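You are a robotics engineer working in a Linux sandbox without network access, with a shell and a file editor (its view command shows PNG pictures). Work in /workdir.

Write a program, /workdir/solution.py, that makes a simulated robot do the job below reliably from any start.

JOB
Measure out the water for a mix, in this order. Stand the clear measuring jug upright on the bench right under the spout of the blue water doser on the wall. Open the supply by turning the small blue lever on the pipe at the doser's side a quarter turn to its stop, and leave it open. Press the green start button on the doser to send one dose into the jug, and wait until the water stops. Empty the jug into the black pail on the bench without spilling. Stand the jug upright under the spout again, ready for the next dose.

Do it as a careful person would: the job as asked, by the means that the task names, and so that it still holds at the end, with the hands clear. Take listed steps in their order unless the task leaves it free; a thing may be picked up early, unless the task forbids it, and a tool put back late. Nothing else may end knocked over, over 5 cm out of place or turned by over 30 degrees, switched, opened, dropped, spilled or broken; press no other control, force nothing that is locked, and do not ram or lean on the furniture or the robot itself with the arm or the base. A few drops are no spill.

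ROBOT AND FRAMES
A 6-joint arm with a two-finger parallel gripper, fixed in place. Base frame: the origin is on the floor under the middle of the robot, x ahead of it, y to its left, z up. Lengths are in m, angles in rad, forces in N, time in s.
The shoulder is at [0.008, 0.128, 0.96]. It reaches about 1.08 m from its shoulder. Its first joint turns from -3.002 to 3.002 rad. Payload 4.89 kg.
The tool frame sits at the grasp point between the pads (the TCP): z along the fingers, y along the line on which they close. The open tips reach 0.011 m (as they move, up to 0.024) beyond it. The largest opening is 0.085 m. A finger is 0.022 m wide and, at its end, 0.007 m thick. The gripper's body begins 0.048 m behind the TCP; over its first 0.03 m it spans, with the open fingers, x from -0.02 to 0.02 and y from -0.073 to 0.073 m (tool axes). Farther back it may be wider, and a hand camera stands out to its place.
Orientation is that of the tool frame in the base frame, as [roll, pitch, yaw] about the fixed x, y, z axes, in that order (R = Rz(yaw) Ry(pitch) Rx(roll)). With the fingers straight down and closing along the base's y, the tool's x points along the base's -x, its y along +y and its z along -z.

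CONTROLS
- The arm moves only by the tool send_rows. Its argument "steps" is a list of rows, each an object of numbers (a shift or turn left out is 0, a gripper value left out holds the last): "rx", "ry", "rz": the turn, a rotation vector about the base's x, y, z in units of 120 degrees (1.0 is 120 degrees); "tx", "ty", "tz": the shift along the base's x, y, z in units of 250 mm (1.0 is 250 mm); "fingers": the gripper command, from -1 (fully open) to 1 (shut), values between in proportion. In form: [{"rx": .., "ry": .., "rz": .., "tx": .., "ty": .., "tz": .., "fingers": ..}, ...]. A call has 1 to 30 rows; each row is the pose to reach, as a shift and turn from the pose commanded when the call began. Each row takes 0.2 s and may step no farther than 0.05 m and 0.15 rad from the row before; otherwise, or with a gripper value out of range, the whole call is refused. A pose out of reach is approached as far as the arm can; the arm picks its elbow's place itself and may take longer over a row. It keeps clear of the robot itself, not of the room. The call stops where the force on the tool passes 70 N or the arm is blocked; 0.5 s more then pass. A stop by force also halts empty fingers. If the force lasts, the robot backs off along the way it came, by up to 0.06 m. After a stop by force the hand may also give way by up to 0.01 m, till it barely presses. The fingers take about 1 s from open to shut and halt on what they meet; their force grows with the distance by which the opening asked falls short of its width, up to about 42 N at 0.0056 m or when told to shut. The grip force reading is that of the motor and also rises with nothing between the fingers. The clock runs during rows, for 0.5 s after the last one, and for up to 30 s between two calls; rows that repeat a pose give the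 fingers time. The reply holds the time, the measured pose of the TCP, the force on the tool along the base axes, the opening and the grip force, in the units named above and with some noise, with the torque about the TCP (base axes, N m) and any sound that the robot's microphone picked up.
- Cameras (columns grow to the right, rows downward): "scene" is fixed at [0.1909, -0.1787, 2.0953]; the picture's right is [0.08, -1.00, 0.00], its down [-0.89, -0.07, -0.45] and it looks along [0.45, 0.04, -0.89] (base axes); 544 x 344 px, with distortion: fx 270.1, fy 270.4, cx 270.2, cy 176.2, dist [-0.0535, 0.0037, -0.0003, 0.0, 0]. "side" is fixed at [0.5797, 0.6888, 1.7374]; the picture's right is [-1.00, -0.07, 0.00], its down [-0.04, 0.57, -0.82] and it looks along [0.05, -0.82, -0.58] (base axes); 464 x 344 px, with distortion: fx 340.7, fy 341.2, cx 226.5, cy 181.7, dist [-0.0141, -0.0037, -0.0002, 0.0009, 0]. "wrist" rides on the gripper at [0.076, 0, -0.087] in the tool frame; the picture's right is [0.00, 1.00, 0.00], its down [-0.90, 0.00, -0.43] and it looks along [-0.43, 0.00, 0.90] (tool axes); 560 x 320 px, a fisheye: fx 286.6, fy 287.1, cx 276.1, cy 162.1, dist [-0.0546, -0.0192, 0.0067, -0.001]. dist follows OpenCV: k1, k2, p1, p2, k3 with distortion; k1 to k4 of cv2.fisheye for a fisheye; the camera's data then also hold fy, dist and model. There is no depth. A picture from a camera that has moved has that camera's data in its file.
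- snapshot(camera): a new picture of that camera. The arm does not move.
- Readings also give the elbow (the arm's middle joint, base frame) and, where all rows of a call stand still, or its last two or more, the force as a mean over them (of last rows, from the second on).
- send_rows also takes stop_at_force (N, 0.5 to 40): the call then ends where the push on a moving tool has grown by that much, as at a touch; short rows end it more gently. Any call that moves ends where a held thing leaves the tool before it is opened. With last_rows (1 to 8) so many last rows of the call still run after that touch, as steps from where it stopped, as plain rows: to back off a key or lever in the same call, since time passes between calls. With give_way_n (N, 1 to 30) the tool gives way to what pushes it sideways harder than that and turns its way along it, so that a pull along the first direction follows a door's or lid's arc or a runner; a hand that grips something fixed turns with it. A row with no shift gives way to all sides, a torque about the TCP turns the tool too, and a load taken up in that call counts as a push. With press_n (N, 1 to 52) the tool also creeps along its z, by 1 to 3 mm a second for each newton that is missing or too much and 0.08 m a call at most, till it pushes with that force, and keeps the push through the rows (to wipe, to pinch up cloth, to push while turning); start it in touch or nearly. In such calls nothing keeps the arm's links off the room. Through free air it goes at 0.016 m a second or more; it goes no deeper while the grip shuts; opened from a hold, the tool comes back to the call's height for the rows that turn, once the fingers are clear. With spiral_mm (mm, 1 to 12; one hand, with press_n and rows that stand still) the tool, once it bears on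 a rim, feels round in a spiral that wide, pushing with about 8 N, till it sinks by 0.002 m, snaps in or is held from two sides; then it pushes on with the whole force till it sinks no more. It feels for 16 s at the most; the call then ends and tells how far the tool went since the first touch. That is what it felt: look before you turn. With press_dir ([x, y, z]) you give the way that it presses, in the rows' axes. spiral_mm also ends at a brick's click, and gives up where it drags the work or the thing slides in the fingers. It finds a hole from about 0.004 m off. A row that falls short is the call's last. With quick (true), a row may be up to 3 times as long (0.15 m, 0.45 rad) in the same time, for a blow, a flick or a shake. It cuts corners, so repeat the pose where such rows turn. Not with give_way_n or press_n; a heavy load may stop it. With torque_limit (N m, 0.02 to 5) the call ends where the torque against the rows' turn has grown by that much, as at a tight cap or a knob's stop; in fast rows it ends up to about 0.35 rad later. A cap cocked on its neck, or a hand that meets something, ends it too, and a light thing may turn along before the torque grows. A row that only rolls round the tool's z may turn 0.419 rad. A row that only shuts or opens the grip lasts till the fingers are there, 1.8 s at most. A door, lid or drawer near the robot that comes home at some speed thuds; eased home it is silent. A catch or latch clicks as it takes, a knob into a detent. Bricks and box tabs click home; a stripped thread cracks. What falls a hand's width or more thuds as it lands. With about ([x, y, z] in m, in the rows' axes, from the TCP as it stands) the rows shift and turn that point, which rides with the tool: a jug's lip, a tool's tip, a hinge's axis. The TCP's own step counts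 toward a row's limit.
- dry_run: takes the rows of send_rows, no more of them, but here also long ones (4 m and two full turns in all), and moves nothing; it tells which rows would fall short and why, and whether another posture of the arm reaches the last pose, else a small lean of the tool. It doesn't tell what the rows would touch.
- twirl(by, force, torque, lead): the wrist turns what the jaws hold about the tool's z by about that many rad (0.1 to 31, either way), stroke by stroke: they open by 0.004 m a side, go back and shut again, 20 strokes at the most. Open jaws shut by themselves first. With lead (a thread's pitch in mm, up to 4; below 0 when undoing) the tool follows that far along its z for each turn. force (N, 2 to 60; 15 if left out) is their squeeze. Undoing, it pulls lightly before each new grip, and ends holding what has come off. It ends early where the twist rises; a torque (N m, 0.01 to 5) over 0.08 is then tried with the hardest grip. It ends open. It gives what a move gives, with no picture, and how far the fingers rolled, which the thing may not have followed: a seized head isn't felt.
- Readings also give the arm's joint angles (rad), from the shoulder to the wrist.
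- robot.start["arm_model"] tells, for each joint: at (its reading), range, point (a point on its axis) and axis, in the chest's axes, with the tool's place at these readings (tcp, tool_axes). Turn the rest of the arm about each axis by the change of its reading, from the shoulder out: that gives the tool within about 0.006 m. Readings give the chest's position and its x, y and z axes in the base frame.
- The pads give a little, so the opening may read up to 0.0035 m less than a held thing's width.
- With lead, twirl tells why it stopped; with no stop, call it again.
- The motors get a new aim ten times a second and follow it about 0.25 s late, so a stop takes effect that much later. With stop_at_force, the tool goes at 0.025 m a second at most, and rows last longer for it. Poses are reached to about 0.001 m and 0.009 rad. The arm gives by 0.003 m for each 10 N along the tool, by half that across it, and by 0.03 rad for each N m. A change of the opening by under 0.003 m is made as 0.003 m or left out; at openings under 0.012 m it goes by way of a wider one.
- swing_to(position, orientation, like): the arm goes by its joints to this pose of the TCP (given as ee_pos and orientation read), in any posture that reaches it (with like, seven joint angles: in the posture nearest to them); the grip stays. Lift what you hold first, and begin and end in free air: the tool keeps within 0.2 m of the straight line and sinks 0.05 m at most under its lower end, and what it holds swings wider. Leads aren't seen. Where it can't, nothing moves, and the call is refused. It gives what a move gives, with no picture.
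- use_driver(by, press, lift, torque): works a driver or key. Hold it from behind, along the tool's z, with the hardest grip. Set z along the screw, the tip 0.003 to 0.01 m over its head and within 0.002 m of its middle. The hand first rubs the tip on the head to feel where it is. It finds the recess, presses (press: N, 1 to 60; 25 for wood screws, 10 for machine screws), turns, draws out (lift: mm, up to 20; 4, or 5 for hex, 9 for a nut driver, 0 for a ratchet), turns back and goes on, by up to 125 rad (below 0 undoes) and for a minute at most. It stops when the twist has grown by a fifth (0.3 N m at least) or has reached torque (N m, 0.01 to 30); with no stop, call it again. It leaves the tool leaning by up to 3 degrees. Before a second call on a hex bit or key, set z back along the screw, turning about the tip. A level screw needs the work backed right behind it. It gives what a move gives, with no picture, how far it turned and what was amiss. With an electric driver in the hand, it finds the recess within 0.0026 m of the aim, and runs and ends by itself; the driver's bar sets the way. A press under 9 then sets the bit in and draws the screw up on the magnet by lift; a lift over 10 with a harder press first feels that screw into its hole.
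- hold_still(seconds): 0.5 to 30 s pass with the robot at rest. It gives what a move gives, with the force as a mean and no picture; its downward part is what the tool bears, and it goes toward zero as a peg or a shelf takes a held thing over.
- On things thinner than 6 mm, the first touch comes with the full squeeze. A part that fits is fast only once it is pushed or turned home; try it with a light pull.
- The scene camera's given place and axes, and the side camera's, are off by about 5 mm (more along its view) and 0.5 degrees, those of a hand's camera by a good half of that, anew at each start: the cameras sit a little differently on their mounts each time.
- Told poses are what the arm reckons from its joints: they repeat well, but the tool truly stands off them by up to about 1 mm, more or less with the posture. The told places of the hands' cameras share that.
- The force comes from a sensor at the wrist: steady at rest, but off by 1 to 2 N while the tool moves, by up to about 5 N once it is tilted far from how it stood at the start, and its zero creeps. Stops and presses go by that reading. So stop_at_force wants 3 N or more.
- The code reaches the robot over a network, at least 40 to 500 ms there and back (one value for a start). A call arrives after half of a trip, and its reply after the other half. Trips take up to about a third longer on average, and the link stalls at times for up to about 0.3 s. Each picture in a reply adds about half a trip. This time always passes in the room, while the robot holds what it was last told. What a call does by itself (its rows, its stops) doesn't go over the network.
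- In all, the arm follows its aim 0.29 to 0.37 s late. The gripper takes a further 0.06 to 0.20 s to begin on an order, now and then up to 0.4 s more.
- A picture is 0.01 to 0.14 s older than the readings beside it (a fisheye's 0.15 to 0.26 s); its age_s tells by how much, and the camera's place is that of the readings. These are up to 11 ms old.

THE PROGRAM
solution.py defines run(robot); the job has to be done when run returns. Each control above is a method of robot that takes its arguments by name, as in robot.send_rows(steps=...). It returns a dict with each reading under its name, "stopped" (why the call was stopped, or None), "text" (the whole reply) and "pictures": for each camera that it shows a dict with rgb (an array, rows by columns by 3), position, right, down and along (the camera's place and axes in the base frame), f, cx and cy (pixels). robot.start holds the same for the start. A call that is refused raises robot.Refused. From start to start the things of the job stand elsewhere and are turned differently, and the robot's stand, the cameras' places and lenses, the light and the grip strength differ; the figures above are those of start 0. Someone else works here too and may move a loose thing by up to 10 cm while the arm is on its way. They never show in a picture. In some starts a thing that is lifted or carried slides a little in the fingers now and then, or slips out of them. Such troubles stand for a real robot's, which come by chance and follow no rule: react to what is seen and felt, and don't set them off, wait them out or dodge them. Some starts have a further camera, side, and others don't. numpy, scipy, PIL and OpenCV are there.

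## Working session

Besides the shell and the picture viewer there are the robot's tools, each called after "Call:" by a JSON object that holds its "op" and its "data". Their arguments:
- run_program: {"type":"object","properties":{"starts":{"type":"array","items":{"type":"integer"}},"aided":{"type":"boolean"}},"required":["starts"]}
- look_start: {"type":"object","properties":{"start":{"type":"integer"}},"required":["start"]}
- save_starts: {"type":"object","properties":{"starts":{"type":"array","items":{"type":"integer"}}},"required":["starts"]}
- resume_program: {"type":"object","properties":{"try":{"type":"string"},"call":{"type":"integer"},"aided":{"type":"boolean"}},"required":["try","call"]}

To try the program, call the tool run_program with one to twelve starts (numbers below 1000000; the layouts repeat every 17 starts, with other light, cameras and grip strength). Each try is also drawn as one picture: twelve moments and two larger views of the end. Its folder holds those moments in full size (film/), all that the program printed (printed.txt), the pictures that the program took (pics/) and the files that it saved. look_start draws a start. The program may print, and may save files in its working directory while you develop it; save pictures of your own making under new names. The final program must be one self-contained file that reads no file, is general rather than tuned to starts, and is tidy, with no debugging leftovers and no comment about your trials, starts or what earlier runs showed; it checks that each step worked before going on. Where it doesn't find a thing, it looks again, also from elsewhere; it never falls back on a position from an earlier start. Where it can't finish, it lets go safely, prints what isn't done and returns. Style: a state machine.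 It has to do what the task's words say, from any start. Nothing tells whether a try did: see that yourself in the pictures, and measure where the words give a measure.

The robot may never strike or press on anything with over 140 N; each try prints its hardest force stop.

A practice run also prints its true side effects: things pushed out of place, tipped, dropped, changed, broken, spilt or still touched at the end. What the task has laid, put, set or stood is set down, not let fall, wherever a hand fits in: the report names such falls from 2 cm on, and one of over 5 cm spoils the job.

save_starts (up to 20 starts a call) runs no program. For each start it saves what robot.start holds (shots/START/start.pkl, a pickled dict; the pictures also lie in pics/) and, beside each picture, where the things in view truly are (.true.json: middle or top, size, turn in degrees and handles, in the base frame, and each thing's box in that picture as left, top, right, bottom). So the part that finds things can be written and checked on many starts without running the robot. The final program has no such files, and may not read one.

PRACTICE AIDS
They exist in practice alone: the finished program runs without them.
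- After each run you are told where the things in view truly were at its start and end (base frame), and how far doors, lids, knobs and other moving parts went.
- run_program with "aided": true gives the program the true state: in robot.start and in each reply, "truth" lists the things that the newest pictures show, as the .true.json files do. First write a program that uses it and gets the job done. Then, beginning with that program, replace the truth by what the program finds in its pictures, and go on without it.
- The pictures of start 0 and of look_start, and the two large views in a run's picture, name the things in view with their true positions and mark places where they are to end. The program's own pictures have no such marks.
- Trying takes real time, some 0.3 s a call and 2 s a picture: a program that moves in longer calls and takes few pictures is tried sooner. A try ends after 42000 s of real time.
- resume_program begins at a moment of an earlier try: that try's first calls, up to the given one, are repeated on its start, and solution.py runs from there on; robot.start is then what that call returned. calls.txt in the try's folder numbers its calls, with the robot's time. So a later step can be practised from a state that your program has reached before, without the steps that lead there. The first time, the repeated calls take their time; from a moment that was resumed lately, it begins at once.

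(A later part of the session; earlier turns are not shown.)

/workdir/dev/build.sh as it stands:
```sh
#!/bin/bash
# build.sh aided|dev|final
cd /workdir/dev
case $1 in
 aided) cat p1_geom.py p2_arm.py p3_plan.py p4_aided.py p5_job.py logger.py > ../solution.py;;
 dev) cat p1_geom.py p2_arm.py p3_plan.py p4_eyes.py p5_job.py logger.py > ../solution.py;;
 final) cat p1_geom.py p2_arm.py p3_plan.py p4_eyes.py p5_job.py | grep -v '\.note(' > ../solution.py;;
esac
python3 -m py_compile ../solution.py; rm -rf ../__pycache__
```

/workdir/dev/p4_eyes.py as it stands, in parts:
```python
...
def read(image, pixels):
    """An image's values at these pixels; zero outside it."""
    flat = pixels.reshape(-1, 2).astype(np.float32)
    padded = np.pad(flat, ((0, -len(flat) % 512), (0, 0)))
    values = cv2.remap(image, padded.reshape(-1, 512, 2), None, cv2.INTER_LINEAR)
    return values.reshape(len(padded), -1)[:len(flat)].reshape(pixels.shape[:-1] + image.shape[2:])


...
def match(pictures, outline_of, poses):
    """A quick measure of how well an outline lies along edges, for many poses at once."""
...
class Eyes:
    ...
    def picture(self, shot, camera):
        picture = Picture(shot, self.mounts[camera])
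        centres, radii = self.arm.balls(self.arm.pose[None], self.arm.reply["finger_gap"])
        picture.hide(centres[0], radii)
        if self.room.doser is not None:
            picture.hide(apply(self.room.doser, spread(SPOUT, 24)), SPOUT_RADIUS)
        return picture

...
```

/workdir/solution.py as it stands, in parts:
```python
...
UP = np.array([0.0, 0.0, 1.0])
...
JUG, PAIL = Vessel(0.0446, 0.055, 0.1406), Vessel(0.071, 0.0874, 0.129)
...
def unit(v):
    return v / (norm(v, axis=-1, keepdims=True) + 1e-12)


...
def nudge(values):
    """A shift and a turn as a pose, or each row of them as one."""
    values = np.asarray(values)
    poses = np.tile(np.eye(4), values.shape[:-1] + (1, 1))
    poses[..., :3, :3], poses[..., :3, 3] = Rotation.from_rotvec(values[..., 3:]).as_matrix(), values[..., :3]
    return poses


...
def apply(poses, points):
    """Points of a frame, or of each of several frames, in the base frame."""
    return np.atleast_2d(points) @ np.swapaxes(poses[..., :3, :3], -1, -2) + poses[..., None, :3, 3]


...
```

```bash
cd /workdir; sed -n 420,860p solution.py
```

```text
                middle = self.room.at([-back, 0, height + 0.03])
                ways.append([start, *hubs, goal])
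                ways += [[start, hubs[0], facing(middle, self.arm.bearing(middle), deg(dip)), hubs[1], goal]
                         for dip in (85, 60)]
        return self.first_clear(ways, gap)

    def carry_way(self, grip, goal):
        """A way that takes the jug, upright, to the goal."""
        held = self.arm.pose @ inv(grip.pose)
        low, high = max(held[2, 3], self.room.doser[2, 3] + CARRY_HEIGHT), self.room.pail[2, 3] + PAIL.height + 0.05
        start, end = np.r_[held[:2, 3], low], place_of(goal)
        spots = [start, end] + [self.room.at([x, y, 0]) for x, y in product(
            (-0.11, -0.18, -0.26, -0.34), (0.16, 0.08, 0.0, -0.1, -0.2))]
        options = []
        for laps, spot in product((0, -1, 1), spots):
            yaws = yaw_of(held), yaw_of(held) + wrap(yaw_of(goal) - yaw_of(held)) + 2 * np.pi * laps
            if abs(yaws[1] - yaws[0]) < 1.7 * np.pi:
                first, last = np.r_[start, yaws[0]], np.r_[end, yaws[1]]
                options.append([first, last])
                options.append([first, np.r_[spot[:2], low, yaws[0]], np.r_[spot[:2], end[2], yaws[1]], last])
                options.append([first, np.r_[spot[:2], low, yaws[0]], np.r_[spot[:2], high, yaws[0]],
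                                np.r_[spot[:2], high, yaws[1]], np.r_[end[:2], high, yaws[1]], last])
                options.append([first, np.r_[start[:2], high, yaws[0]], np.r_[spot[:2], high, yaws[0]],
                                np.r_[spot[:2], high, yaws[1]], np.r_[spot[:2], end[2], yaws[1]], last])
        options = {np.round(o, 4).tobytes(): np.array(o) for o in options}.values()
        options = sorted(options, key=lambda o: norm(np.diff(o, axis=0) * [1, 1, 3, 0.1], axis=1).sum())
        ways = [[upright(p[:3], p[3]) @ grip.pose for a, b in zip(o, o[1:])
                 for p in np.linspace(a, b, int(abs(b[3] - a[3]) / 0.15) + 2)] for o in options]
        return self.first_clear(ways, self.arm.reply["finger_gap"], grip)

    def pour_path(self, grip, azimuth, first=0, last=FULL_TILT):
        """Tool poses that tip the jug toward the azimuth, the lip sinking over the pail."""
        poses = []
        for tilt in np.linspace(first, last, abs(last - first) // 5 + 1):
            over = np.interp(tilt, [0, 15, 30, 60, 90], [0.19, 0.175, 0.142, 0.068, 0.03])
            short = np.interp(tilt, [0, 60, 100], [0.05, 0.02, 0.005])
            lip = place_of(self.room.pail) + (PAIL.height + over) * UP - short * heading(azimuth)
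            tipped = frame(lip, "ZY", [azimuth + np.pi, -deg(tilt)])
            poses.append(tipped @ frame([JUG.rim, 0, -JUG.height]) @ grip.pose)
        return np.array(poses)

    def pour_azimuths(self, grip):
        """The directions in which the jug can be tipped into the pail, the easiest first."""
        now = yaw_of(self.arm.pose @ inv(grip.pose)) + np.pi
        rated = []
        for azimuth in deg(np.arange(-180, 180, 6)):
            path = self.pour_path(grip, azimuth)
            if self.clearance(path, self.arm.reply["finger_gap"], grip) > MARGIN / 2:
                rated.append((0.12 * abs(wrap(azimuth - now)) - min(self.arm.leeway(path), 0.4), azimuth))
        return [azimuth for _, azimuth in sorted(rated)]

    def grasp_room(self, pose, grip):
        """The clearance of the hand as it comes to this pose and lifts."""
        return self.clearance([backed(pose, REACH), pose, shifted(pose, CARRY_HEIGHT * UP)], grip.gap, jug=False)

    def grasp(self, grips):
        """The first grip that the hand can get to, turned a little about the handle if need be; or None."""
        best, most = None, 0.0
        for grip in grips:
            for skew in (0, -0.07, 0.07, -0.14, 0.14):
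                pose = self.room.jug @ BAR @ frame(angles=skew) @ inv(BAR) @ grip.pose
                room = self.grasp_room(pose, grip)
                if room > -1:
                    break
            if room > most:
                best, most = grip._replace(pose=inv(self.room.jug) @ pose), room + 0.003
                if room > MARGIN / 2:
                    break
        return best


# ---------------------------------------------------------------- pictures and outlines

class Picture:
    """A camera's picture, with its lens and with how far it sees freely at each pixel."""

    def __init__(self, shot, mount):
        axes = np.array([shot[key] for key in ("right", "down", "along")]).T
        self.pose = frame(shot["position"], "xyz", Rotation.from_matrix(axes).as_euler("xyz")) @ mount
        self.fisheye, self.lens = shot["model"] == "fisheye", np.array(shot["dist"], float)
        self.focus, self.centre = np.array([shot["f"], shot["fy"]]), np.array([shot["cx"], shot["cy"]])
        red, green, blue = np.moveaxis(cv2.GaussianBlur(shot["rgb"].astype(np.float32), (0, 0), 0.8), -1, 0)
        total = red + green + blue + 40
        # A pixel's tones: how light, how warm and how green it is.
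        self.tones = np.dstack([0.3 * np.log(total), (red - blue) / total, (green - (red + blue) / 2) / total])
        height, width = red.shape
        self.sights = self.rays(np.dstack(np.meshgrid(np.arange(0, width, 2.0), np.arange(0, height, 2.0))))
        self.free = np.full(red.shape, np.inf, np.float32)
        self.limit(np.where(self.sights @ self.pose[:3, 2] > np.cos(deg(57)), 99.0, 0.0))

    def limit(self, depths):
        depths = cv2.resize(depths.astype(np.float32), self.free.shape[::-1], interpolation=cv2.INTER_NEAREST)
        self.free = np.minimum(self.free, depths)

    def hide(self, centres, radii):
        """Disregard what lies behind these balls."""
        away = centres - place_of(self.pose)
        ahead = self.sights @ away.T
        hit = (dot(away, away) - ahead ** 2 < radii ** 2) & (ahead > 0) & (norm(away, axis=1) > radii)
        self.limit(np.where(hit, ahead, 99.0).min(-1))

    def project(self, points):
        x, y, z = np.moveaxis((points - place_of(self.pose)) @ self.pose[:3, :3], -1, 0)
        k, r = self.lens, np.hypot(x, y) + 1e-9
        angle = np.minimum(np.arctan2(r, z), 1.3)
        if self.fisheye:
            scale = angle * np.polyval([k[3], k[2], k[1], k[0], 1], angle ** 2) / r
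            return np.stack([x * scale, y * scale], -1) * self.focus + self.centre
        slope = np.minimum(np.tan(angle), 1.8)
        x, y, r2 = x * slope / r, y * slope / r, slope ** 2
        scale = np.polyval([k[4], k[1], k[0], 1], r2) + 2 * (k[2] * y + k[3] * x)
        return np.stack([x * scale + k[3] * r2, y * scale + k[2] * r2], -1) * self.focus + self.centre

    def rays(self, pixels):
        flat = ((pixels - self.centre) / self.focus).reshape(-1, 1, 2)
        undistort = cv2.fisheye.undistortPoints if self.fisheye else cv2.undistortPoints
        slopes = undistort(flat, np.eye(3), self.lens).reshape(pixels.shape)
        return unit(slopes @ self.pose[:3, :2].T + self.pose[:3, 2])

    def sees(self, points):
        return read(self.free, self.project(points)) > norm(points - place_of(self.pose), axis=-1)

    def tones_at(self, points):
        return read(self.tones, self.project(points))

    def blue(self):
        """The pixels that are much bluer than the bulk of the picture."""
        bluest, bulk = np.percentile(self.tones[self.free > 1, 1], [1, 60])
        return (self.tones[..., 1] < min((bluest + bulk) / 2, bulk - 0.08)).astype(np.uint8)

    def edges(self, outline):
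        """An outline's pixels, their normals, and how much each counts."""
        pixels = self.project(outline.points)
        along = unit(self.project(outline.points + 1e-3 * outline.tangents) - pixels)
        return pixels, along[..., ::-1] * [1, -1], outline.weights * self.sees(outline.points)


def read(image, pixels):
    """An image's values at these pixels; zero outside it."""
    flat = pixels.reshape(-1, 2).astype(np.float32)
    padded = np.pad(flat, ((0, -len(flat) % 512), (0, 0)))
    values = cv2.remap(image, padded.reshape(-1, 512, 2), None, cv2.INTER_LINEAR)
    return values.reshape(len(padded), -1)[:len(flat)].reshape(pixels.shape[:-1] + image.shape[2:])


# Points on the edges of a thing as one camera sees it, with the edges' directions.
Outline = namedtuple("Outline", "points tangents weights")


def placed(poses, *parts):
    """One outline from parts that are given in the thing's own frame."""
    points = [np.broadcast_to(p[0], poses.shape[:-2] + p[0].shape[-2:]) for p in parts]
    tangents = np.concatenate([np.broadcast_to(p[1], q.shape) for p, q in zip(parts, points)], -2)
    weights = np.concatenate([np.broadcast_to(p[2], q.shape[:-1]) for p, q in zip(parts, points)], -1)
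    return Outline(apply(poses, np.concatenate(points, -2)),
                   tangents @ np.swapaxes(poses[..., :3, :3], -1, -2), weights)


def eye_of(picture, poses):
    """The camera's place in a thing's frame."""
    return (place_of(picture.pose) - place_of(poses))[..., None, :] @ poses[..., :3, :3]


def vessel_edges(vessel, eye):
    """The rim, the two flanks and the near side of the foot, seen from the eye."""
    taper = (vessel.rim - vessel.foot) / vessel.height
    ring = np.linspace(0, 2 * np.pi, 36, endpoint=False)
    parts = [(vessel.rim * heading(ring) + vessel.height * UP, heading(ring + np.pi / 2), 1.0)]
    bearing, distance = np.arctan2(eye[..., 1], eye[..., 0]), np.hypot(eye[..., 0], eye[..., 1])
    half = np.arccos(np.clip((vessel.foot + taper * eye[..., 2]) / (distance + 1e-9), -1, 1))
    shown = np.clip(half - 0.4, 0, 1)
    z = vessel.height * np.linspace(0.1, 0.9, 10)[:, None]
    for side in (-1, 1):
        out = heading(bearing + side * half)
        parts.append((out * (vessel.foot + taper * z) + z * UP, out * taper + UP, shown))
    arc = bearing + half * np.linspace(-0.85, 0.85, 11)
    return parts + [(vessel.foot * heading(arc), heading(arc + np.pi / 2), shown)]


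def handle_edges(eye):
    """Both sides of the jug's handle, where the wall doesn't hide them."""
    line = spread(HANDLE, 15)
    along, sight = unit(np.gradient(line, axis=0)), unit(eye - line)
    across = np.cross(along, sight)
    ray = line[:, None] + np.linspace(0.015, 0.16, 9)[:, None] * sight[..., None, :]
    hidden = ((np.hypot(ray[..., 0], ray[..., 1]) < JUG.rim - 0.003) & (ray[..., 2] < JUG.height)).any(-1)
    weights = norm(across, axis=-1) * ~hidden
    return [(line + side * HANDLE_RADIUS * unit(across), along, weights) for side in (-1, 1)]


def ring_edges(centre, radius, count):
    """A circle that faces along x."""
    angles = np.linspace(0, 2 * np.pi, count, endpoint=False)
    return centre + radius * np.roll(heading(angles), 1, -1), np.roll(heading(angles + np.pi / 2), 1, -1), 1.0


def box_edges(centre, half, count):
    """A rectangle that faces along x."""
    corners = centre + half * np.array([[0, 1, 1], [0, -1, 1], [0, -1, -1], [0, 1, -1]])
    return [(np.linspace(a, b, count + 2)[1:-1], unit(b - a), 1.0)
            for a, b in zip(corners, np.roll(corners, -1, 0))]


def body_outline(picture, poses):
    return placed(poses, *vessel_edges(JUG, eye_of(picture, poses)))


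def handle_outline(picture, poses):
    return placed(poses, *handle_edges(eye_of(picture, poses)))


def jug_outline(picture, poses):
    eye = eye_of(picture, poses)
    return placed(poses, *vessel_edges(JUG, eye), *handle_edges(eye))


def pail_outline(picture, poses):
    return placed(poses, *vessel_edges(PAIL, eye_of(picture, poses)))


def panel_outline(picture, poses):
    return placed(poses, *box_edges(DISPLAY, DISPLAY_HALF, 12),
                  ring_edges(BUTTON, BUTTON_RADIUS, 20), ring_edges(LAMP, LAMP_RADIUS, 8))


def lever_outline(picture, poses):
    """The lever's flank that leads as it opens."""
    return placed(poses, box_edges(LEVER_MIDDLE, LEVER_HALF, 20)[3])


# ---------------------------------------------------------------- fitting outlines to pictures

FAINT = 0.006  # the least change of tone over one pixel that counts as an edge

# The support is the share of an outline that lies on edges.
Sighting = namedtuple("Sighting", "support pose")


def mean_of(values, weights, spare):
    """A weighted mean that sinks toward zero where there is little to go by."""
    return dot(values, weights) / (weights.sum(-1) + spare)


def nearest_edges(picture, outline, reach, tones):
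    """For each point of an outline the best edge within reach: its pixel, normal, weight and strength."""
    pixels, normals, weights = picture.edges(outline)
    steps = np.arange(-reach - 1, reach + 1.1, 0.5)
    profile = read(picture.tones, pixels[:, None] + steps[:, None] * normals[:, None])
    slope, steps = norm((profile[:, 2:] - profile[:, :-2]) * tones, axis=-1), steps[2:-2]
    left, middle, right = slope[:, :-2], slope[:, 1:-1], slope[:, 2:]
    peaks = middle * (middle > left) * (middle >= right)
    best = np.argmax(peaks / (1 + (2 * steps / reach) ** 2), 1)
    left, middle, right, peaks = (a[np.arange(len(best)), best] for a in (left, middle, right, peaks))
    offset = steps[best] + np.clip(0.25 * (right - left) / (abs(2 * middle - left - right) + 1e-9), -0.5, 0.5)
    return pixels + offset[:, None] * normals, normals, weights, peaks ** 2 / (peaks ** 2 + FAINT ** 2)


def fit(pictures, outline_of, pose_of, doubts, reaches=(7, 5, 3, 3), tones=(1, 1, 1)):
    """Fit an outline to the edges in the pictures. Returns the support and the values.

    pose_of(values, picture) places the thing, and the doubts are the values' likely sizes.
    """
    doubts, scaled = np.array(doubts), np.zeros(len(doubts))
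    probes = np.vstack([scaled, 0.01 * np.eye(len(doubts))])

    def misses(trials):
        rows = []
        for picture, (pixels, normals, *_) in zip(pictures, edges):
            poses = np.array([pose_of(trial * doubts, picture) for trial in trials])
            rows.append(dot(picture.project(outline_of(picture, poses).points) - pixels, normals))
        return np.hstack(rows)

    for reach in reaches:
        edges = [nearest_edges(p, outline_of(p, pose_of(scaled * doubts, p)), reach, tones) for p in pictures]
        weights, strength = (np.hstack([e[i] for e in edges]) for i in (2, 3))
        for _ in range(3):
            miss = misses(scaled + probes)
            slopes = (miss[1:] - miss[0]) / 0.01
            weighed = slopes * weights * strength / (1 + (4 * miss[0] / reach) ** 2)
            scaled -= np.linalg.solve(weighed @ slopes.T + np.eye(len(doubts)), weighed @ miss[0] + scaled)
    on_edge = strength / (1 + (misses([scaled])[0] / 1.5) ** 4)
    return mean_of(on_edge, weights, 0.1 * len(weights)), scaled * doubts


def match(pictures, outline_of, poses):
    """A quick measure of how well an outline lies along edges, for many poses at once."""
    evidence, weights = [], []
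    for picture in pictures:
        pixels, normals, weight = picture.edges(outline_of(picture, poses))
        across, along = (norm(read(picture.tones, pixels + 2 * way) - read(picture.tones, pixels - 2 * way), axis=-1)
                         for way in (normals, normals[..., ::-1] * [1, -1]))
        evidence.append(across ** 2 / (across ** 2 + 4 * along ** 2 + (5 * FAINT) ** 2))
        weights.append(weight)
    weights = np.hstack(weights)
    return mean_of(np.hstack(evidence), weights, 0.15 * weights.shape[1])


def search(pictures, outline_of, poses, doubts):
    """Fit an outline from the likeliest of these poses. Returns distinct sightings, the best first."""
    sightings = [Sighting(0.0, None)] * 2
    if len(poses):
        scores = np.hstack([match(pictures, outline_of, some) for some in np.array_split(poses, len(poses) // 2000 + 1)])
        marks = poses @ BAR
        while len(sightings) < 5 and scores.max() > 0:
            best = np.argmax(scores)
            scores[apart(marks, marks[best]) < 0.03] = 0
            support, values = fit(pictures, outline_of, lambda v, _: poses[best] @ nudge(v), doubts)
            sightings.append(Sighting(support, poses[best] @ nudge(values)))
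    return sorted(sightings, key=lambda sighting: -sighting.support)


def panel_marks(picture):
    """The pixels of the display and the green button in a blue housing, or None."""
    blue = picture.blue()
    contours, family = cv2.findContours(blue, cv2.RETR_CCOMP, cv2.CHAIN_APPROX_NONE)
    holes = {}
    for contour, links in zip(contours, family[0] if contours else []):
        moments = cv2.moments(contour)
        if links[3] >= 0 and moments["m00"] > 40:
            inside = cv2.drawContours(np.zeros_like(blue), [contour], 0, 1, -1) > 0
            middle = np.array([moments["m10"], moments["m01"]]) / moments["m00"]
            holes.setdefault(links[3], []).append((moments["m00"], np.median(picture.tones[inside, 2]), middle))
    for group in holes.values():
        display, button = max(group, key=lambda hole: hole[0]), max(group, key=lambda hole: hole[1])
        if button[1] > 0.08 and 3 < display[0] / button[0] < 20:
            return np.array([display[2], button[2]])
    return None


def likeness(one, other):
    """How alike two views of the display are, up to 1."""
    return cv2.matchTemplate(one, other[6:-6, 3:-3], cv2.TM_CCOEFF_NORMED).max()


def pale(light, warm, green):
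    """The clear jug's tones, measured from the bench's."""
    return (light > -0.13) & (warm < -0.035) & (warm > -0.17) & (abs(green) < 0.04)


def black(light, warm, green):
    """The black pail's tones, measured from the bench's."""
    return (light < -0.125) & (warm < -0.04) & (warm > -0.16)


# ---------------------------------------------------------------- finding things

STANDING = [0.01, 0.01, 0.0005, 1e-6, 1e-6, 0.1]  # the doubts about a thing on the bench


class Eyes:
    """Takes pictures and finds the things in them. What isn't seen for sure is None."""

    def __init__(self, robot, arm, room):
        self.robot, self.arm, self.room = robot, arm, room
        self.mounts = {"wrist": np.eye(4), "scene": np.eye(4)}  # from a camera's told pose to its true one

    def look(self, camera="wrist"):
        if camera == "wrist":
            self.arm.rest(0.5)
        return self.picture(self.robot.snapshot(camera=camera)["pictures"][camera], camera)

    def picture(self, shot, camera):
        picture = Picture(shot, self.mounts[camera])
        centres, radii = self.arm.balls(self.arm.pose[None], self.arm.reply["finger_gap"])
        picture.hide(centres[0], radii)
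        if self.room.doser is not None:
            picture.hide(apply(self.room.doser, spread(SPOUT, 24)), SPOUT_RADIUS)
        return picture

    def doser(self, pictures):
        """The doser's frame. Several wrist pictures also tell how the camera sits on its mount."""
        marked = [(p, marks) for p in pictures if (marks := panel_marks(p)) is not None]
        if not marked:
            return None
        ray = marked[0][0].rays(marked[0][1])[0]
        bearing = np.arctan2(ray[1], ray[0])

        def misses(values):
            points = apply(upright(values[:3], values[3]), [0 * DISPLAY, BUTTON - DISPLAY])
            return np.hstack([(p.project(points) - marks).ravel() for p, marks in marked] + [values[3] - bearing])

        rough = least_squares(misses, np.r_[place_of(marked[0][0].pose) + 0.35 * ray, bearing]).x

        def doser_of(values):
            return upright(rough[:3], rough[3]) @ upright(values[:3], values[3]) @ frame(-DISPLAY)

        support, values = fit(pictures, panel_outline, lambda v, p: p.pose @ inv(p.pose @ nudge(v[4:])) @ doser_of(v),
                              [0.02] * 3 + [0.3] + [0.0007] * 3 + [0.001] * 3, (14, 10, 6, 4, 3), (0, 1, 0))
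        if support < 0.72:
            return None
        if len(pictures) > 1:
            self.mounts["wrist"] = self.mounts["wrist"] @ nudge(values[4:])
        return doser_of(values)

    def likely_places(self, picture, vessel, looks_right):
        """The poses on the bench at which a vessel would have the right tones."""
        poses = self.room.doser @ lattice(np.arange(*BENCH_X, 0.012), np.arange(*BENCH_Y, 0.012))
        bench = place_of(poses)[picture.sees(place_of(poses))]
        if len(bench) < 50:
            return poses[:0]
        points = apply(poses, np.vstack([circle(vessel, share, 5) for share in (0.1, 0.55, 1)]) * [0.75, 0.75, 1])
        tones = picture.tones_at(points) - np.median(picture.tones_at(bench), 0)
        poses = poses[mean_of(looks_right(*np.moveaxis(tones, -1, 0)), picture.sees(points), 2) > 0.55]
        return (poses[:, None] @ lattice(*[either_side(0.004, 0.004)] * 2)).reshape(-1, 4, 4)

    def round_about(self, pose):
        """The poses on the bench to which someone may have moved a thing."""
        poses = self.room.standing(pose) @ lattice(*[either_side(0.12, 0.003)] * 2)
        return poses[apart(poses, self.room.standing(pose)) < 0.125]

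    def jug_body(self, picture, near=None):
        """Where the jug stands, whichever way its handle points."""
        poses = self.likely_places(picture, JUG, pale) if near is None else self.round_about(near)
        best = search([picture], body_outline, poses, STANDING)[0]
        return best.pose if best.support > 0.55 else None

    def jug_handle(self, picture, body):
        """The jug's pose, with the handle told from all that could be taken for it."""
        turns = body @ lattice(yaw=deg(np.arange(0, 360, 1.5)))
        best, second = search([picture], handle_outline, turns, [0.0005] * 3 + STANDING[3:])[:2]
        sure = best.support > max(0.5, second.support + 0.1)
        return upright(place_of(body), yaw_of(best.pose)) if sure else None

    def jug_ahead(self, picture):
        """The jug's exact pose, from just before its handle; None if it has been moved."""
        poses = self.room.jug @ lattice(*[either_side(0.006, 0.0015)] * 2)
        here = search([picture], jug_outline, poses, [0.002, 0.002, 0.001, 1e-6, 1e-6, 0.01])[0]
        elsewhere = search([picture], jug_outline, self.round_about(self.room.jug), STANDING)[0]
        if here.support < 0.33:
            return None
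        moved = elsewhere.support > here.support + 0.08 and apart(here.pose @ BAR, elsewhere.pose @ BAR) > 0.012
        return None if moved else here.pose

    def jug_in_hand(self, picture, held):
        """The true pose of the jug in a side grip, which is taken to hold it at this pose."""
        slides = lattice(z=np.arange(-0.044, 0.013, 0.004), roll=either_side(0.35, 0.05),
                         pitch=either_side(0.15, 0.05), yaw=either_side(0.25, 0.05))
        best = search([picture], jug_outline, held @ BAR @ slides @ inv(BAR), [0.004] * 3 + [0.04] * 3)[0]
        return best.pose if best.support > 0.45 else None

    def pail(self, pictures):
```

```bash
cd /workdir; sed -n 860,1295p solution.py
```

```text
    def pail(self, pictures):
        """Where the black pail stands. The first picture must show the bench around it."""
        best = search(pictures, pail_outline, self.likely_places(pictures[0], PAIL, black), STANDING)[0]
        as_before = best.support > 0.4 and self.room.pail is not None and apart(best.pose, self.room.pail) < 0.015
        return best.pose if best.support > 0.52 or as_before else None

    def pail_past_jug(self, picture, jug):
        """Where the pail stands while the held jug hides a part of it."""
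        pictures = [self.look("scene"), picture]
        for each in pictures:
            each.hide(apply(jug, np.linspace(0.1, 0.9, 5)[:, None] * JUG.height * UP), JUG.rim + 0.003)
        return self.pail(pictures)

    def align_scene(self):
        """Turn the scene camera on its mount, so that it sees the pail where the wrist camera does."""
        picture = self.look("scene")
        poses = self.room.pail @ lattice(*[either_side(0.03, 0.003)] * 2)
        seen = search([picture], pail_outline, poses, STANDING)[0]
        if seen.support > 0.55:
            sights = [unit(apply(inv(picture.pose) @ pose, PAIL.height * UP)[0]) for pose in (seen.pose, self.room.pail)]
            self.mounts["scene"] = self.mounts["scene"] @ nudge([0, 0, 0, *np.cross(*sights)])

    def lever_angle(self, picture):
        """How far the lever is turned from upright."""
        angles = deg(np.arange(-10, 102, 2.0))
        poses = self.room.doser @ frame(LEVER_PIVOT) @ lattice(roll=-angles)
        face = LEVER_MIDDLE + LEVER_HALF * place_of(lattice(y=either_side(0.8, 0.4), z=either_side(0.9, 0.1)))
        on, ahead = (read(picture.blue(), picture.project(apply(poses, points))).mean(1)
                     for points in (face, face + LEVER_HALF * [0, 2, 0]))
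        best = np.argmax(on - ahead)
        support, values = fit([picture], lever_outline, lambda v, _: poses[best] @ nudge(v),
                              [1e-6, 0.003, 0.003, 0.1, 1e-6, 1e-6], tones=(0, 1, 0))
        return angles[best] - values[3] if on[best] > 0.7 and support > 0.5 else None

    def display(self, picture):
        """The display's face, seen straight on."""
        face = DISPLAY + DISPLAY_HALF * place_of(lattice(y=either_side(1, 0.02), z=either_side(0.9, 0.06)))
        return picture.tones_at(apply(self.room.doser, face))[:, 0].reshape(101, -1)


# ---------------------------------------------------------------- the job

UNDER_SPOUT = 0.012   # how far the jug may stand from the spout's line
HANDLE_YAW = deg(80)  # where the handle is left pointing, from the doser's x
LEVER_OPEN = deg(85)  # the least angle seen of a lever that is at its stop
FULL_WEIGHT = 2.8     # the least that the jug weighs with a dose, in N
DOSE_WEIGHT = 1.5     # the least that pouring takes off, in N
MOST_STEPS, MOST_SETBACKS = 90, 10

SIDE_GRIPS = [side_grip(dip, azimuth) for azimuth, dip in product((-110, 110), (40, 50))]
FULL_GRIPS = SIDE_GRIPS + [side_grip(dip, azimuth) for azimuth, dip in product((-95, 95, -120, 120), (40, 55))]
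EMPTY_GRIPS = [top_grip(90), top_grip(70), *SIDE_GRIPS, top_grip(55), top_grip(90, 0), top_grip(70, 0)]

# Views: the camera's distance, then its azimuth from the doser's x, its dip and its roll in degrees.
PANEL_VIEWS = [(0.28, -30, 5, 40), (0.26, 0, 5, 0), (0.28, 20, 25, -40), (0.38, -10, 25, 0),
               (0.3, -15, 5, 0), (0.3, 10, 15, 0)]
JUG_VIEWS = [(0.26, -20, 65), (0.26, 35, 62), (0.26, -70, 62), (0.28, 0, 85), (0.26, -20, 50), (0.26, 10, 45),
             (0.26, -45, 40)]
LEVER_VIEWS = [(0.22, 0, 25), (0.24, -12, 15), (0.26, 10, 30)]
DISPLAY_VIEWS = [(0.26, 0, 5), (0.3, 0, 15)]
# Looks over the bench: the point looked at in the doser's frame, the azimuth and the fingers' opening.
OVERVIEWS = [(-0.2, -0.06, 0, SHUT), (-0.12, 0.08, -30, OPEN), (-0.15, -0.3, -30, OPEN), (-0.05, 0, -15, OPEN)]


class Job:
    """Each state is a method that does one step, checks it and returns the next state."""

    def __init__(self, robot):
        self.arm, self.room = Arm(robot), Room()
        self.planner, self.eyes = Planner(self.arm, self.room), Eyes(robot, self.arm, self.room)
        self.overviews = cycle(OVERVIEWS)
        self.grip = None           # how the jug is held, while it is
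        self.unloaded = None       # the force on the hand just before it gripped
        self.pour_azimuth = None   # the direction in which the jug is tipped
        self.blank_display = None  # what the display showed before the dose
        self.presses = 0
        self.supply_open = self.pressed = self.dosed = self.tipped = self.emptied = False

    def run(self):
        state, setbacks = self.find_doser, 0
        for _ in range(MOST_STEPS):
            print(f"{self.arm.reply['time']:6.1f} s  {state.__name__}")
            try:
                state = state()
            except Trouble as trouble:
                print(f"          {trouble}")
                state, setbacks = self.recover, setbacks + 1
            if state is None or setbacks > MOST_SETBACKS:
                break
        if state is not None:
            self.give_up()

    # -- moving

    @property
    def held(self):
        """The pose of the jug in the hand."""
        return self.arm.pose @ inv(self.grip.pose)

    def check_hold(self):
        if self.grip is not None and self.arm.reply["finger_gap"] < HANDLE_RADIUS:
            self.room.jug, self.grip = self.room.standing(self.held), None
            raise Trouble("the jug has slipped out of the fingers")

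    def go(self, stops, **options):
        ended = self.arm.glide(stops, **options)
        self.check_hold()
        if ended:
            raise Trouble(f"a move ended early: {ended}")

    def try_travel(self, goal, gap):
        """Take the empty hand to this pose and opening, if there is a clear way."""
        fits = self.planner.clearance([goal], gap) > LEAST_MARGIN
        way = fits and self.planner.free_way(goal, max(gap, self.arm.gap))
        if way:
            self.arm.gap = gap
            self.go(way[1:])
        return bool(way)

    def travel(self, goal, gap):
        if not self.try_travel(goal, gap):
            raise Trouble("there is no clear way for the hand")

    def back_off(self):
        self.go([backed(self.arm.pose, REACH)], step=0.015)

    def carry(self, way):
        full = self.dosed and not self.emptied
        self.go(way, step=0.016 if full else 0.022, swing=0.07 if full else 0.1)

    def looks(self, target, views, gap=OPEN):
        """Wrist pictures of the target, one by one, from those views that the hand can get to."""
        for distance, azimuth, *lean in views:
            if self.try_travel(viewpoint(target, distance, yaw_of(self.room.doser) + deg(azimuth), *deg(lean)), gap):
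                yield self.eyes.look()

    def overview(self, x, y, azimuth, gap):
        """At most one picture of the bench, from high above it."""
        return list(islice(self.looks(self.room.at([x, y, 0]), [(0.58, azimuth, dip) for dip in (70, 55, 45)], gap), 1))

    # -- finding things

    def find_doser(self):
        lookout = self.arm.base + [0.40, -0.08, 0.38]
        if self.arm.pose[2, 2] < -0.9:
            self.try_travel(facing(lookout, 0, deg(80)), OPEN)
        for azimuth, dip in product((0, -35, 35), (25, 40)):
            if self.try_travel(facing(lookout, deg(azimuth), deg(dip)), OPEN):
                self.room.doser = self.eyes.doser([self.eyes.look()])
                if self.room.doser is not None:
                    return self.measure_doser
        raise Trouble("the doser is not in sight")

    def measure_doser(self):
        panel = self.room.at((DISPLAY + BUTTON * [1, 0, 1]) / 2)
        self.room.doser = self.eyes.doser(list(islice(self.looks(panel, PANEL_VIEWS), 4)))
        if self.room.doser is None:
            raise Trouble("the pictures of the doser do not agree")
        return self.survey

    def survey(self):
        """Look over the bench, from further places if need be, for the pail and the jug."""
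        jug = pail = None
        for view in islice(self.overviews, len(OVERVIEWS)):
            for picture in self.overview(*view):
                if jug is None and (jug := self.eyes.jug_body(picture)) is not None:
                    self.room.jug = jug
                if pail is None and (pail := self.eyes.pail([picture])) is not None:
                    self.room.pail = pail
                    self.eyes.align_scene()
            if jug is not None and pail is not None:
                return self.check_jug
        raise Trouble(f"the {'jug' if jug is None else 'pail'} is not in sight")

    def check_jug(self):
        """Take a close look at the jug, and choose the next step by it."""
        for picture in self.looks(place_of(self.room.jug) + 0.1 * UP, JUG_VIEWS):
            body = self.eyes.jug_body(picture, near=self.room.jug)
            if body is None:
                continue
            moved, self.room.jug = apart(body, self.room.jug) > 0.04, body
            if moved:
                return self.check_jug
            jug = self.eyes.jug_handle(picture, body)
            if jug is not None:
                self.room.jug = jug
                return self.next_step()
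        raise Trouble("the jug and its handle cannot be made out")

    def next_step(self):
        if self.pressed and not self.emptied:
            return self.lift_full_jug if self.dosed else self.await_dose
        under_spout = apart(self.room.standing(self.room.jug), self.room.doser) < UNDER_SPOUT
        if not under_spout or not (self.emptied or self.planner.grasp(SIDE_GRIPS)):
            return self.take_empty_jug
        if not self.supply_open:
            return self.open_supply
        return self.finish if self.emptied else self.press_start

    # -- handling the jug

    def close_on_handle(self, grip):
        """Go in to the handle, looking on the way, and shut the fingers. Tells whether they hold it."""
        for short in (0.04, 0.0):
            jug = self.eyes.jug_ahead(self.eyes.look())
            if jug is None or self.arm.glide([backed(jug @ grip.pose, short)], step=0.005, stop_at_force=5):
                return False
            self.room.jug = jug
        self.unloaded = self.arm.rest(0.6)
        self.arm.set_gap(SHUT)
        return HANDLE_RADIUS < self.arm.reply["finger_gap"] < 3 * HANDLE_RADIUS

    def take_jug(self, grips):
        """Grip the handle and lift. Tells whether the jug was still there to be taken."""
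        grip = self.planner.grasp(grips)
        if grip is None:
            raise Trouble("the hand cannot get at the jug's handle")
        lined_up = backed(self.room.jug @ grip.pose, REACH)
        self.travel(lined_up, grip.gap)
        if not self.close_on_handle(grip):
            self.arm.set_gap(grip.gap)
            self.go([lined_up], step=0.015)
            return False
        self.grip = grip
        self.go([shifted(self.arm.pose, CARRY_HEIGHT * UP)], step=0.006)
        return True

    def see_hold(self, picture):
        """Follow the jug's slide in the fingers. Tells whether it was seen."""
        self.check_hold()
        jug = self.eyes.jug_in_hand(picture, self.held)
        if jug is not None:
            self.grip = self.grip._replace(pose=inv(jug) @ self.arm.pose)
        return jug is not None

    def set_down(self):
        """Lower the jug where it is until the bench takes it, and let go."""
        sink = max(self.room.local(place_of(self.held))[2], 0) + 0.012
        touched = self.arm.glide([shifted(self.arm.pose, -sink * UP)], step=0.003, stop_at_force=4)
        self.check_hold()
        if not touched:
            raise Trouble("the jug has not met the bench")
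        self.room.jug, gap, self.grip = self.room.standing(self.held), self.grip.gap, None
        self.arm.set_gap(gap)
        self.back_off()

    def take_empty_jug(self):
        return self.stand_jug if self.take_jug(EMPTY_GRIPS) else self.check_jug

    def way_to_spout(self):
        """A way for the jug to under the spout or, failing that, to where it can be gripped anew."""
        grip = steepened(self.grip)
        for (x, y), turn in product(((0, 0), (-0.2, 0.11), (-0.14, 0.14)), (0, 20, -20, 40, -40, 60)):
            goal = self.room.doser @ upright([x, y, 0], HANDLE_YAW + deg(turn))
            if self.planner.grasp_room(goal @ grip.pose, grip) > LEAST_MARGIN:
                way = self.planner.carry_way(grip, shifted(goal, CARRY_HEIGHT * UP))
                if way:
                    return way
        raise Trouble("there is no clear way for the jug")

    def stand_jug(self):
        """Carry the jug under the spout, make up for any slide that can be seen, and set it down."""
        if self.grip.in_view:
            self.see_hold(self.eyes.look())
        self.carry(self.way_to_spout())
        if self.grip.in_view and self.see_hold(self.eyes.look()):
            self.carry(self.way_to_spout())
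        self.set_down()
        return self.check_jug

    # -- working the doser

    def see_lever(self):
        for picture in self.looks(self.room.at(LEVER_PIVOT + [0, 0.02, 0.02]), LEVER_VIEWS):
            angle = self.eyes.lever_angle(picture)
            if angle is not None:
                return angle
        raise Trouble("the lever is not in sight")

    def see_display(self):
        for picture in self.looks(self.room.at(DISPLAY), DISPLAY_VIEWS):
            return self.eyes.display(picture)
        raise Trouble("the display cannot be looked at")

    def lever_finger(self, angle, out=0.0):
        """The shut fingertips against the lever's flank, with the lever at this angle."""
        spoke, ahead = np.array([0, np.sin(angle), np.cos(angle)]), np.array([0, np.cos(angle), -np.sin(angle)])
        behind = LEVER_HALF[1] + SHUT_HALF_THICKNESS * abs(ahead[1]) + 0.012 * abs(ahead[2])
        place = LEVER_PIVOT + 0.049 * spoke - behind * ahead + [0.003 - out, 0, 0]
        return backed(self.room.doser @ facing(place, 0, deg(15)), 0.012)

    def open_supply(self):
        """Push the lever round with the shut fingers, and down until its stop is felt."""
        arm = self.arm
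        if self.blank_display is None:
            self.blank_display = self.see_display()
        start = min(self.see_lever(), deg(70)) - deg(14)
        self.travel(self.lever_finger(start, REACH), SHUT)
        if arm.glide([self.lever_finger(start)], step=0.005, stop_at_force=8):
            raise Trouble("the fingers have met something beside the lever")
        for angle in np.linspace(start, deg(85), int((deg(85) - start) / deg(17)) + 2)[1:]:
            self.go([self.lever_finger(angle - deg(7)), self.lever_finger(angle)], step=0.003)
        felt_stop = arm.glide([shifted(arm.pose, -0.035 * UP)], step=0.002, stop_at_force=14)
        self.go([shifted(arm.pose, 0.025 * UP)], step=0.01)
        self.go([shifted(arm.pose, -REACH * self.room.doser[:3, 0])], step=0.025)
        self.supply_open = bool(felt_stop) and self.see_lever() > LEVER_OPEN
        if not self.supply_open:
            raise Trouble("the lever is not at its stop")
        return self.check_jug

    def button_finger(self, depth):
        """The edge of the shut fingertips on the start button's axis."""
        pose = self.room.doser @ facing(BUTTON + [depth, 0, 0], 0, deg(25))
        return pose @ frame([FINGER_HALF_WIDTH, 0, -TIP_REACH])

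    def press_start(self):
        """Press the button, a little harder each time that it has not started the doser."""
        self.travel(self.button_finger(-0.06), SHUT)
        self.go([self.button_finger(-0.02)], step=0.02)
        self.pressed, self.presses = True, self.presses + 1
        self.arm.glide([self.button_finger(0.025)], step=0.003, stop_at_force=min(12 * self.presses, 40))
        self.go([self.button_finger(-0.06)], step=0.02)
        return self.await_dose

    def await_dose(self):
        """Watch the display until it has stopped counting."""
        shown = self.see_display()
        for _ in range(20):
            self.arm.rest(2.0)
            before, shown = shown, self.eyes.display(self.eyes.look())
            if likeness(before, shown) > 0.94:
                self.pressed = self.dosed = likeness(self.blank_display, shown) < 0.7
                if not self.dosed:
                    raise Trouble("the doser has not started")
                return self.check_jug
        raise Trouble("the doser is still counting")

    # -- pouring

    def lift_full_jug(self):
        """Take the jug, and feel whether the dose is in it."""
        if not self.take_jug(FULL_GRIPS):
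            return self.check_jug
        weight = (self.unloaded - self.arm.rest(0.8))[2]
        self.check_hold()
        if weight > FULL_WEIGHT:
            return self.poise_jug
        if not self.tipped:
            raise Trouble("the jug is too light to hold a dose")
        self.emptied = True
        return self.stand_jug

    def see_jug_and_pail(self):
        picture = self.eyes.look()
        if not self.see_hold(picture):
            raise Trouble("the jug is not seen in the hand")
        pail = self.eyes.pail_past_jug(picture, self.held)
        if pail is None:
            raise Trouble("the pail is not in sight")
        self.room.pail = pail

    def poise_jug(self):
        """Bring the full jug over the pail's near side."""
        self.see_jug_and_pail()
        for azimuth in self.planner.pour_azimuths(self.grip):
            self.pour_azimuth = azimuth
            way = self.planner.carry_way(self.grip, self.tipping(0, 0)[0] @ inv(self.grip.pose))
            if way:
                self.carry(way)
                return self.pour
        raise Trouble("there is no way to pour into the pail")

    def tipping(self, first, last):
        return self.planner.pour_path(self.grip, self.pour_azimuth, first, last)

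    def pour(self):
        """Tip the jug in two stages, aiming anew before each, and weigh what has left it."""
        full = self.arm.rest(0.8)
        for first, last, swing in ((0, DRY_TILT, 0.05), (DRY_TILT, FULL_TILT, 0.02)):
            way_back = self.tipping(first, 0)
            self.see_jug_and_pail()
            path = self.tipping(first, last)
            if apart(path[0], self.arm.pose) > 0.025 or self.arm.leeway(path) < LEEWAY:
                self.go(way_back, step=0.015, swing=0.05)
                return self.poise_jug
            self.go(path, step=0.015, swing=swing)
        self.arm.rest(2.0)
        self.tipped = True
        self.go(self.tipping(FULL_TILT, 0), swing=0.08)
        self.emptied = (self.arm.rest(0.8) - full)[2] > DOSE_WEIGHT
        if not self.emptied:
            raise Trouble("the jug has not become lighter")
        return self.stand_jug

    # -- ending

    def finish(self):
        """See that the supply is still open, and take the hand away."""
        self.supply_open = self.see_lever() > LEVER_OPEN
        if not self.supply_open:
            return self.open_supply
        self.overview(*OVERVIEWS[0])
        print("Done: the dose is in the pail, and the jug stands under the spout.")
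        return None

    def put_back(self):
        """Stand the held jug where it was taken from or, if it is low over the bench, where it is."""
        way = self.planner.carry_way(steepened(self.grip), shifted(self.room.jug, CARRY_HEIGHT * UP))
        if way:
            self.carry(way)
        elif self.room.local(place_of(self.held))[2] > 2 * CARRY_HEIGHT:
            raise Trouble("there is no clear way to put the jug back")
        self.set_down()

    def recover(self):
        """Free the hand, and look at everything anew."""
        if self.grip is not None:
            self.put_back()
        elif self.planner.clearance([self.arm.pose], self.arm.gap) < MARGIN:
            self.back_off()
        return self.find_doser if self.room.doser is None else self.measure_doser

    def give_up(self):
        """Set the jug down if it is held, and tell what is left."""
        with suppress(Trouble):
            self.recover()
        with suppress(Trouble):
            if self.grip is not None:
                self.set_down()
        steps = {"opening the supply": self.supply_open, "sending a dose": self.dosed,
                 "emptying the jug": self.emptied, "leaving the jug under the spout": False}
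        print("Not done, or not confirmed:", ", ".join(step for step, done in steps.items() if not done))


def run(robot):
    Job(robot).run()
```

```bash
cd /workdir/dev && python3 - <<'E'
s=open('p4_eyes.py').read()
a="""        scores = np.hstack([match(pictures, outline_of, some) for some in np.array_split(poses, len(poses) // 2000 + 1)])
"""
b="""        batches = np.array_split(poses, len(poses) // 2000 + 1)
        scores = np.hstack([match(pictures, outline_of, batch) for batch in batches])
"""
assert a in s; s=s.replace(a,b)
a="""            sights = [unit(apply(inv(picture.pose) @ pose, PAIL.height * UP)[0]) for pose in (seen.pose, self.room.pail)]
            self.mounts["scene"] = self.mounts["scene"] @ nudge([0, 0, 0, *np.cross(*sights)])
"""
b="""            rims = [apply(inv(picture.pose) @ pose, PAIL.height * UP)[0] for pose in (seen.pose, self.room.pail)]
            self.mounts["scene"] = self.mounts["scene"] @ nudge([0, 0, 0, *np.cross(*unit(np.array(rims)))])
"""
assert a in s; s=s.replace(a,b)
open('p4_eyes.py','w').write(s)
E
./build.sh final; cd ..; awk 'length>120{print FILENAME": "FNR": "length}' solution.py; grep -n -i -E 'truth|open\(|pickle|note' solution.py; wc -l solution.py; cp solution.py dev/final_v1.py
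```

```text
1296 solution.py
```

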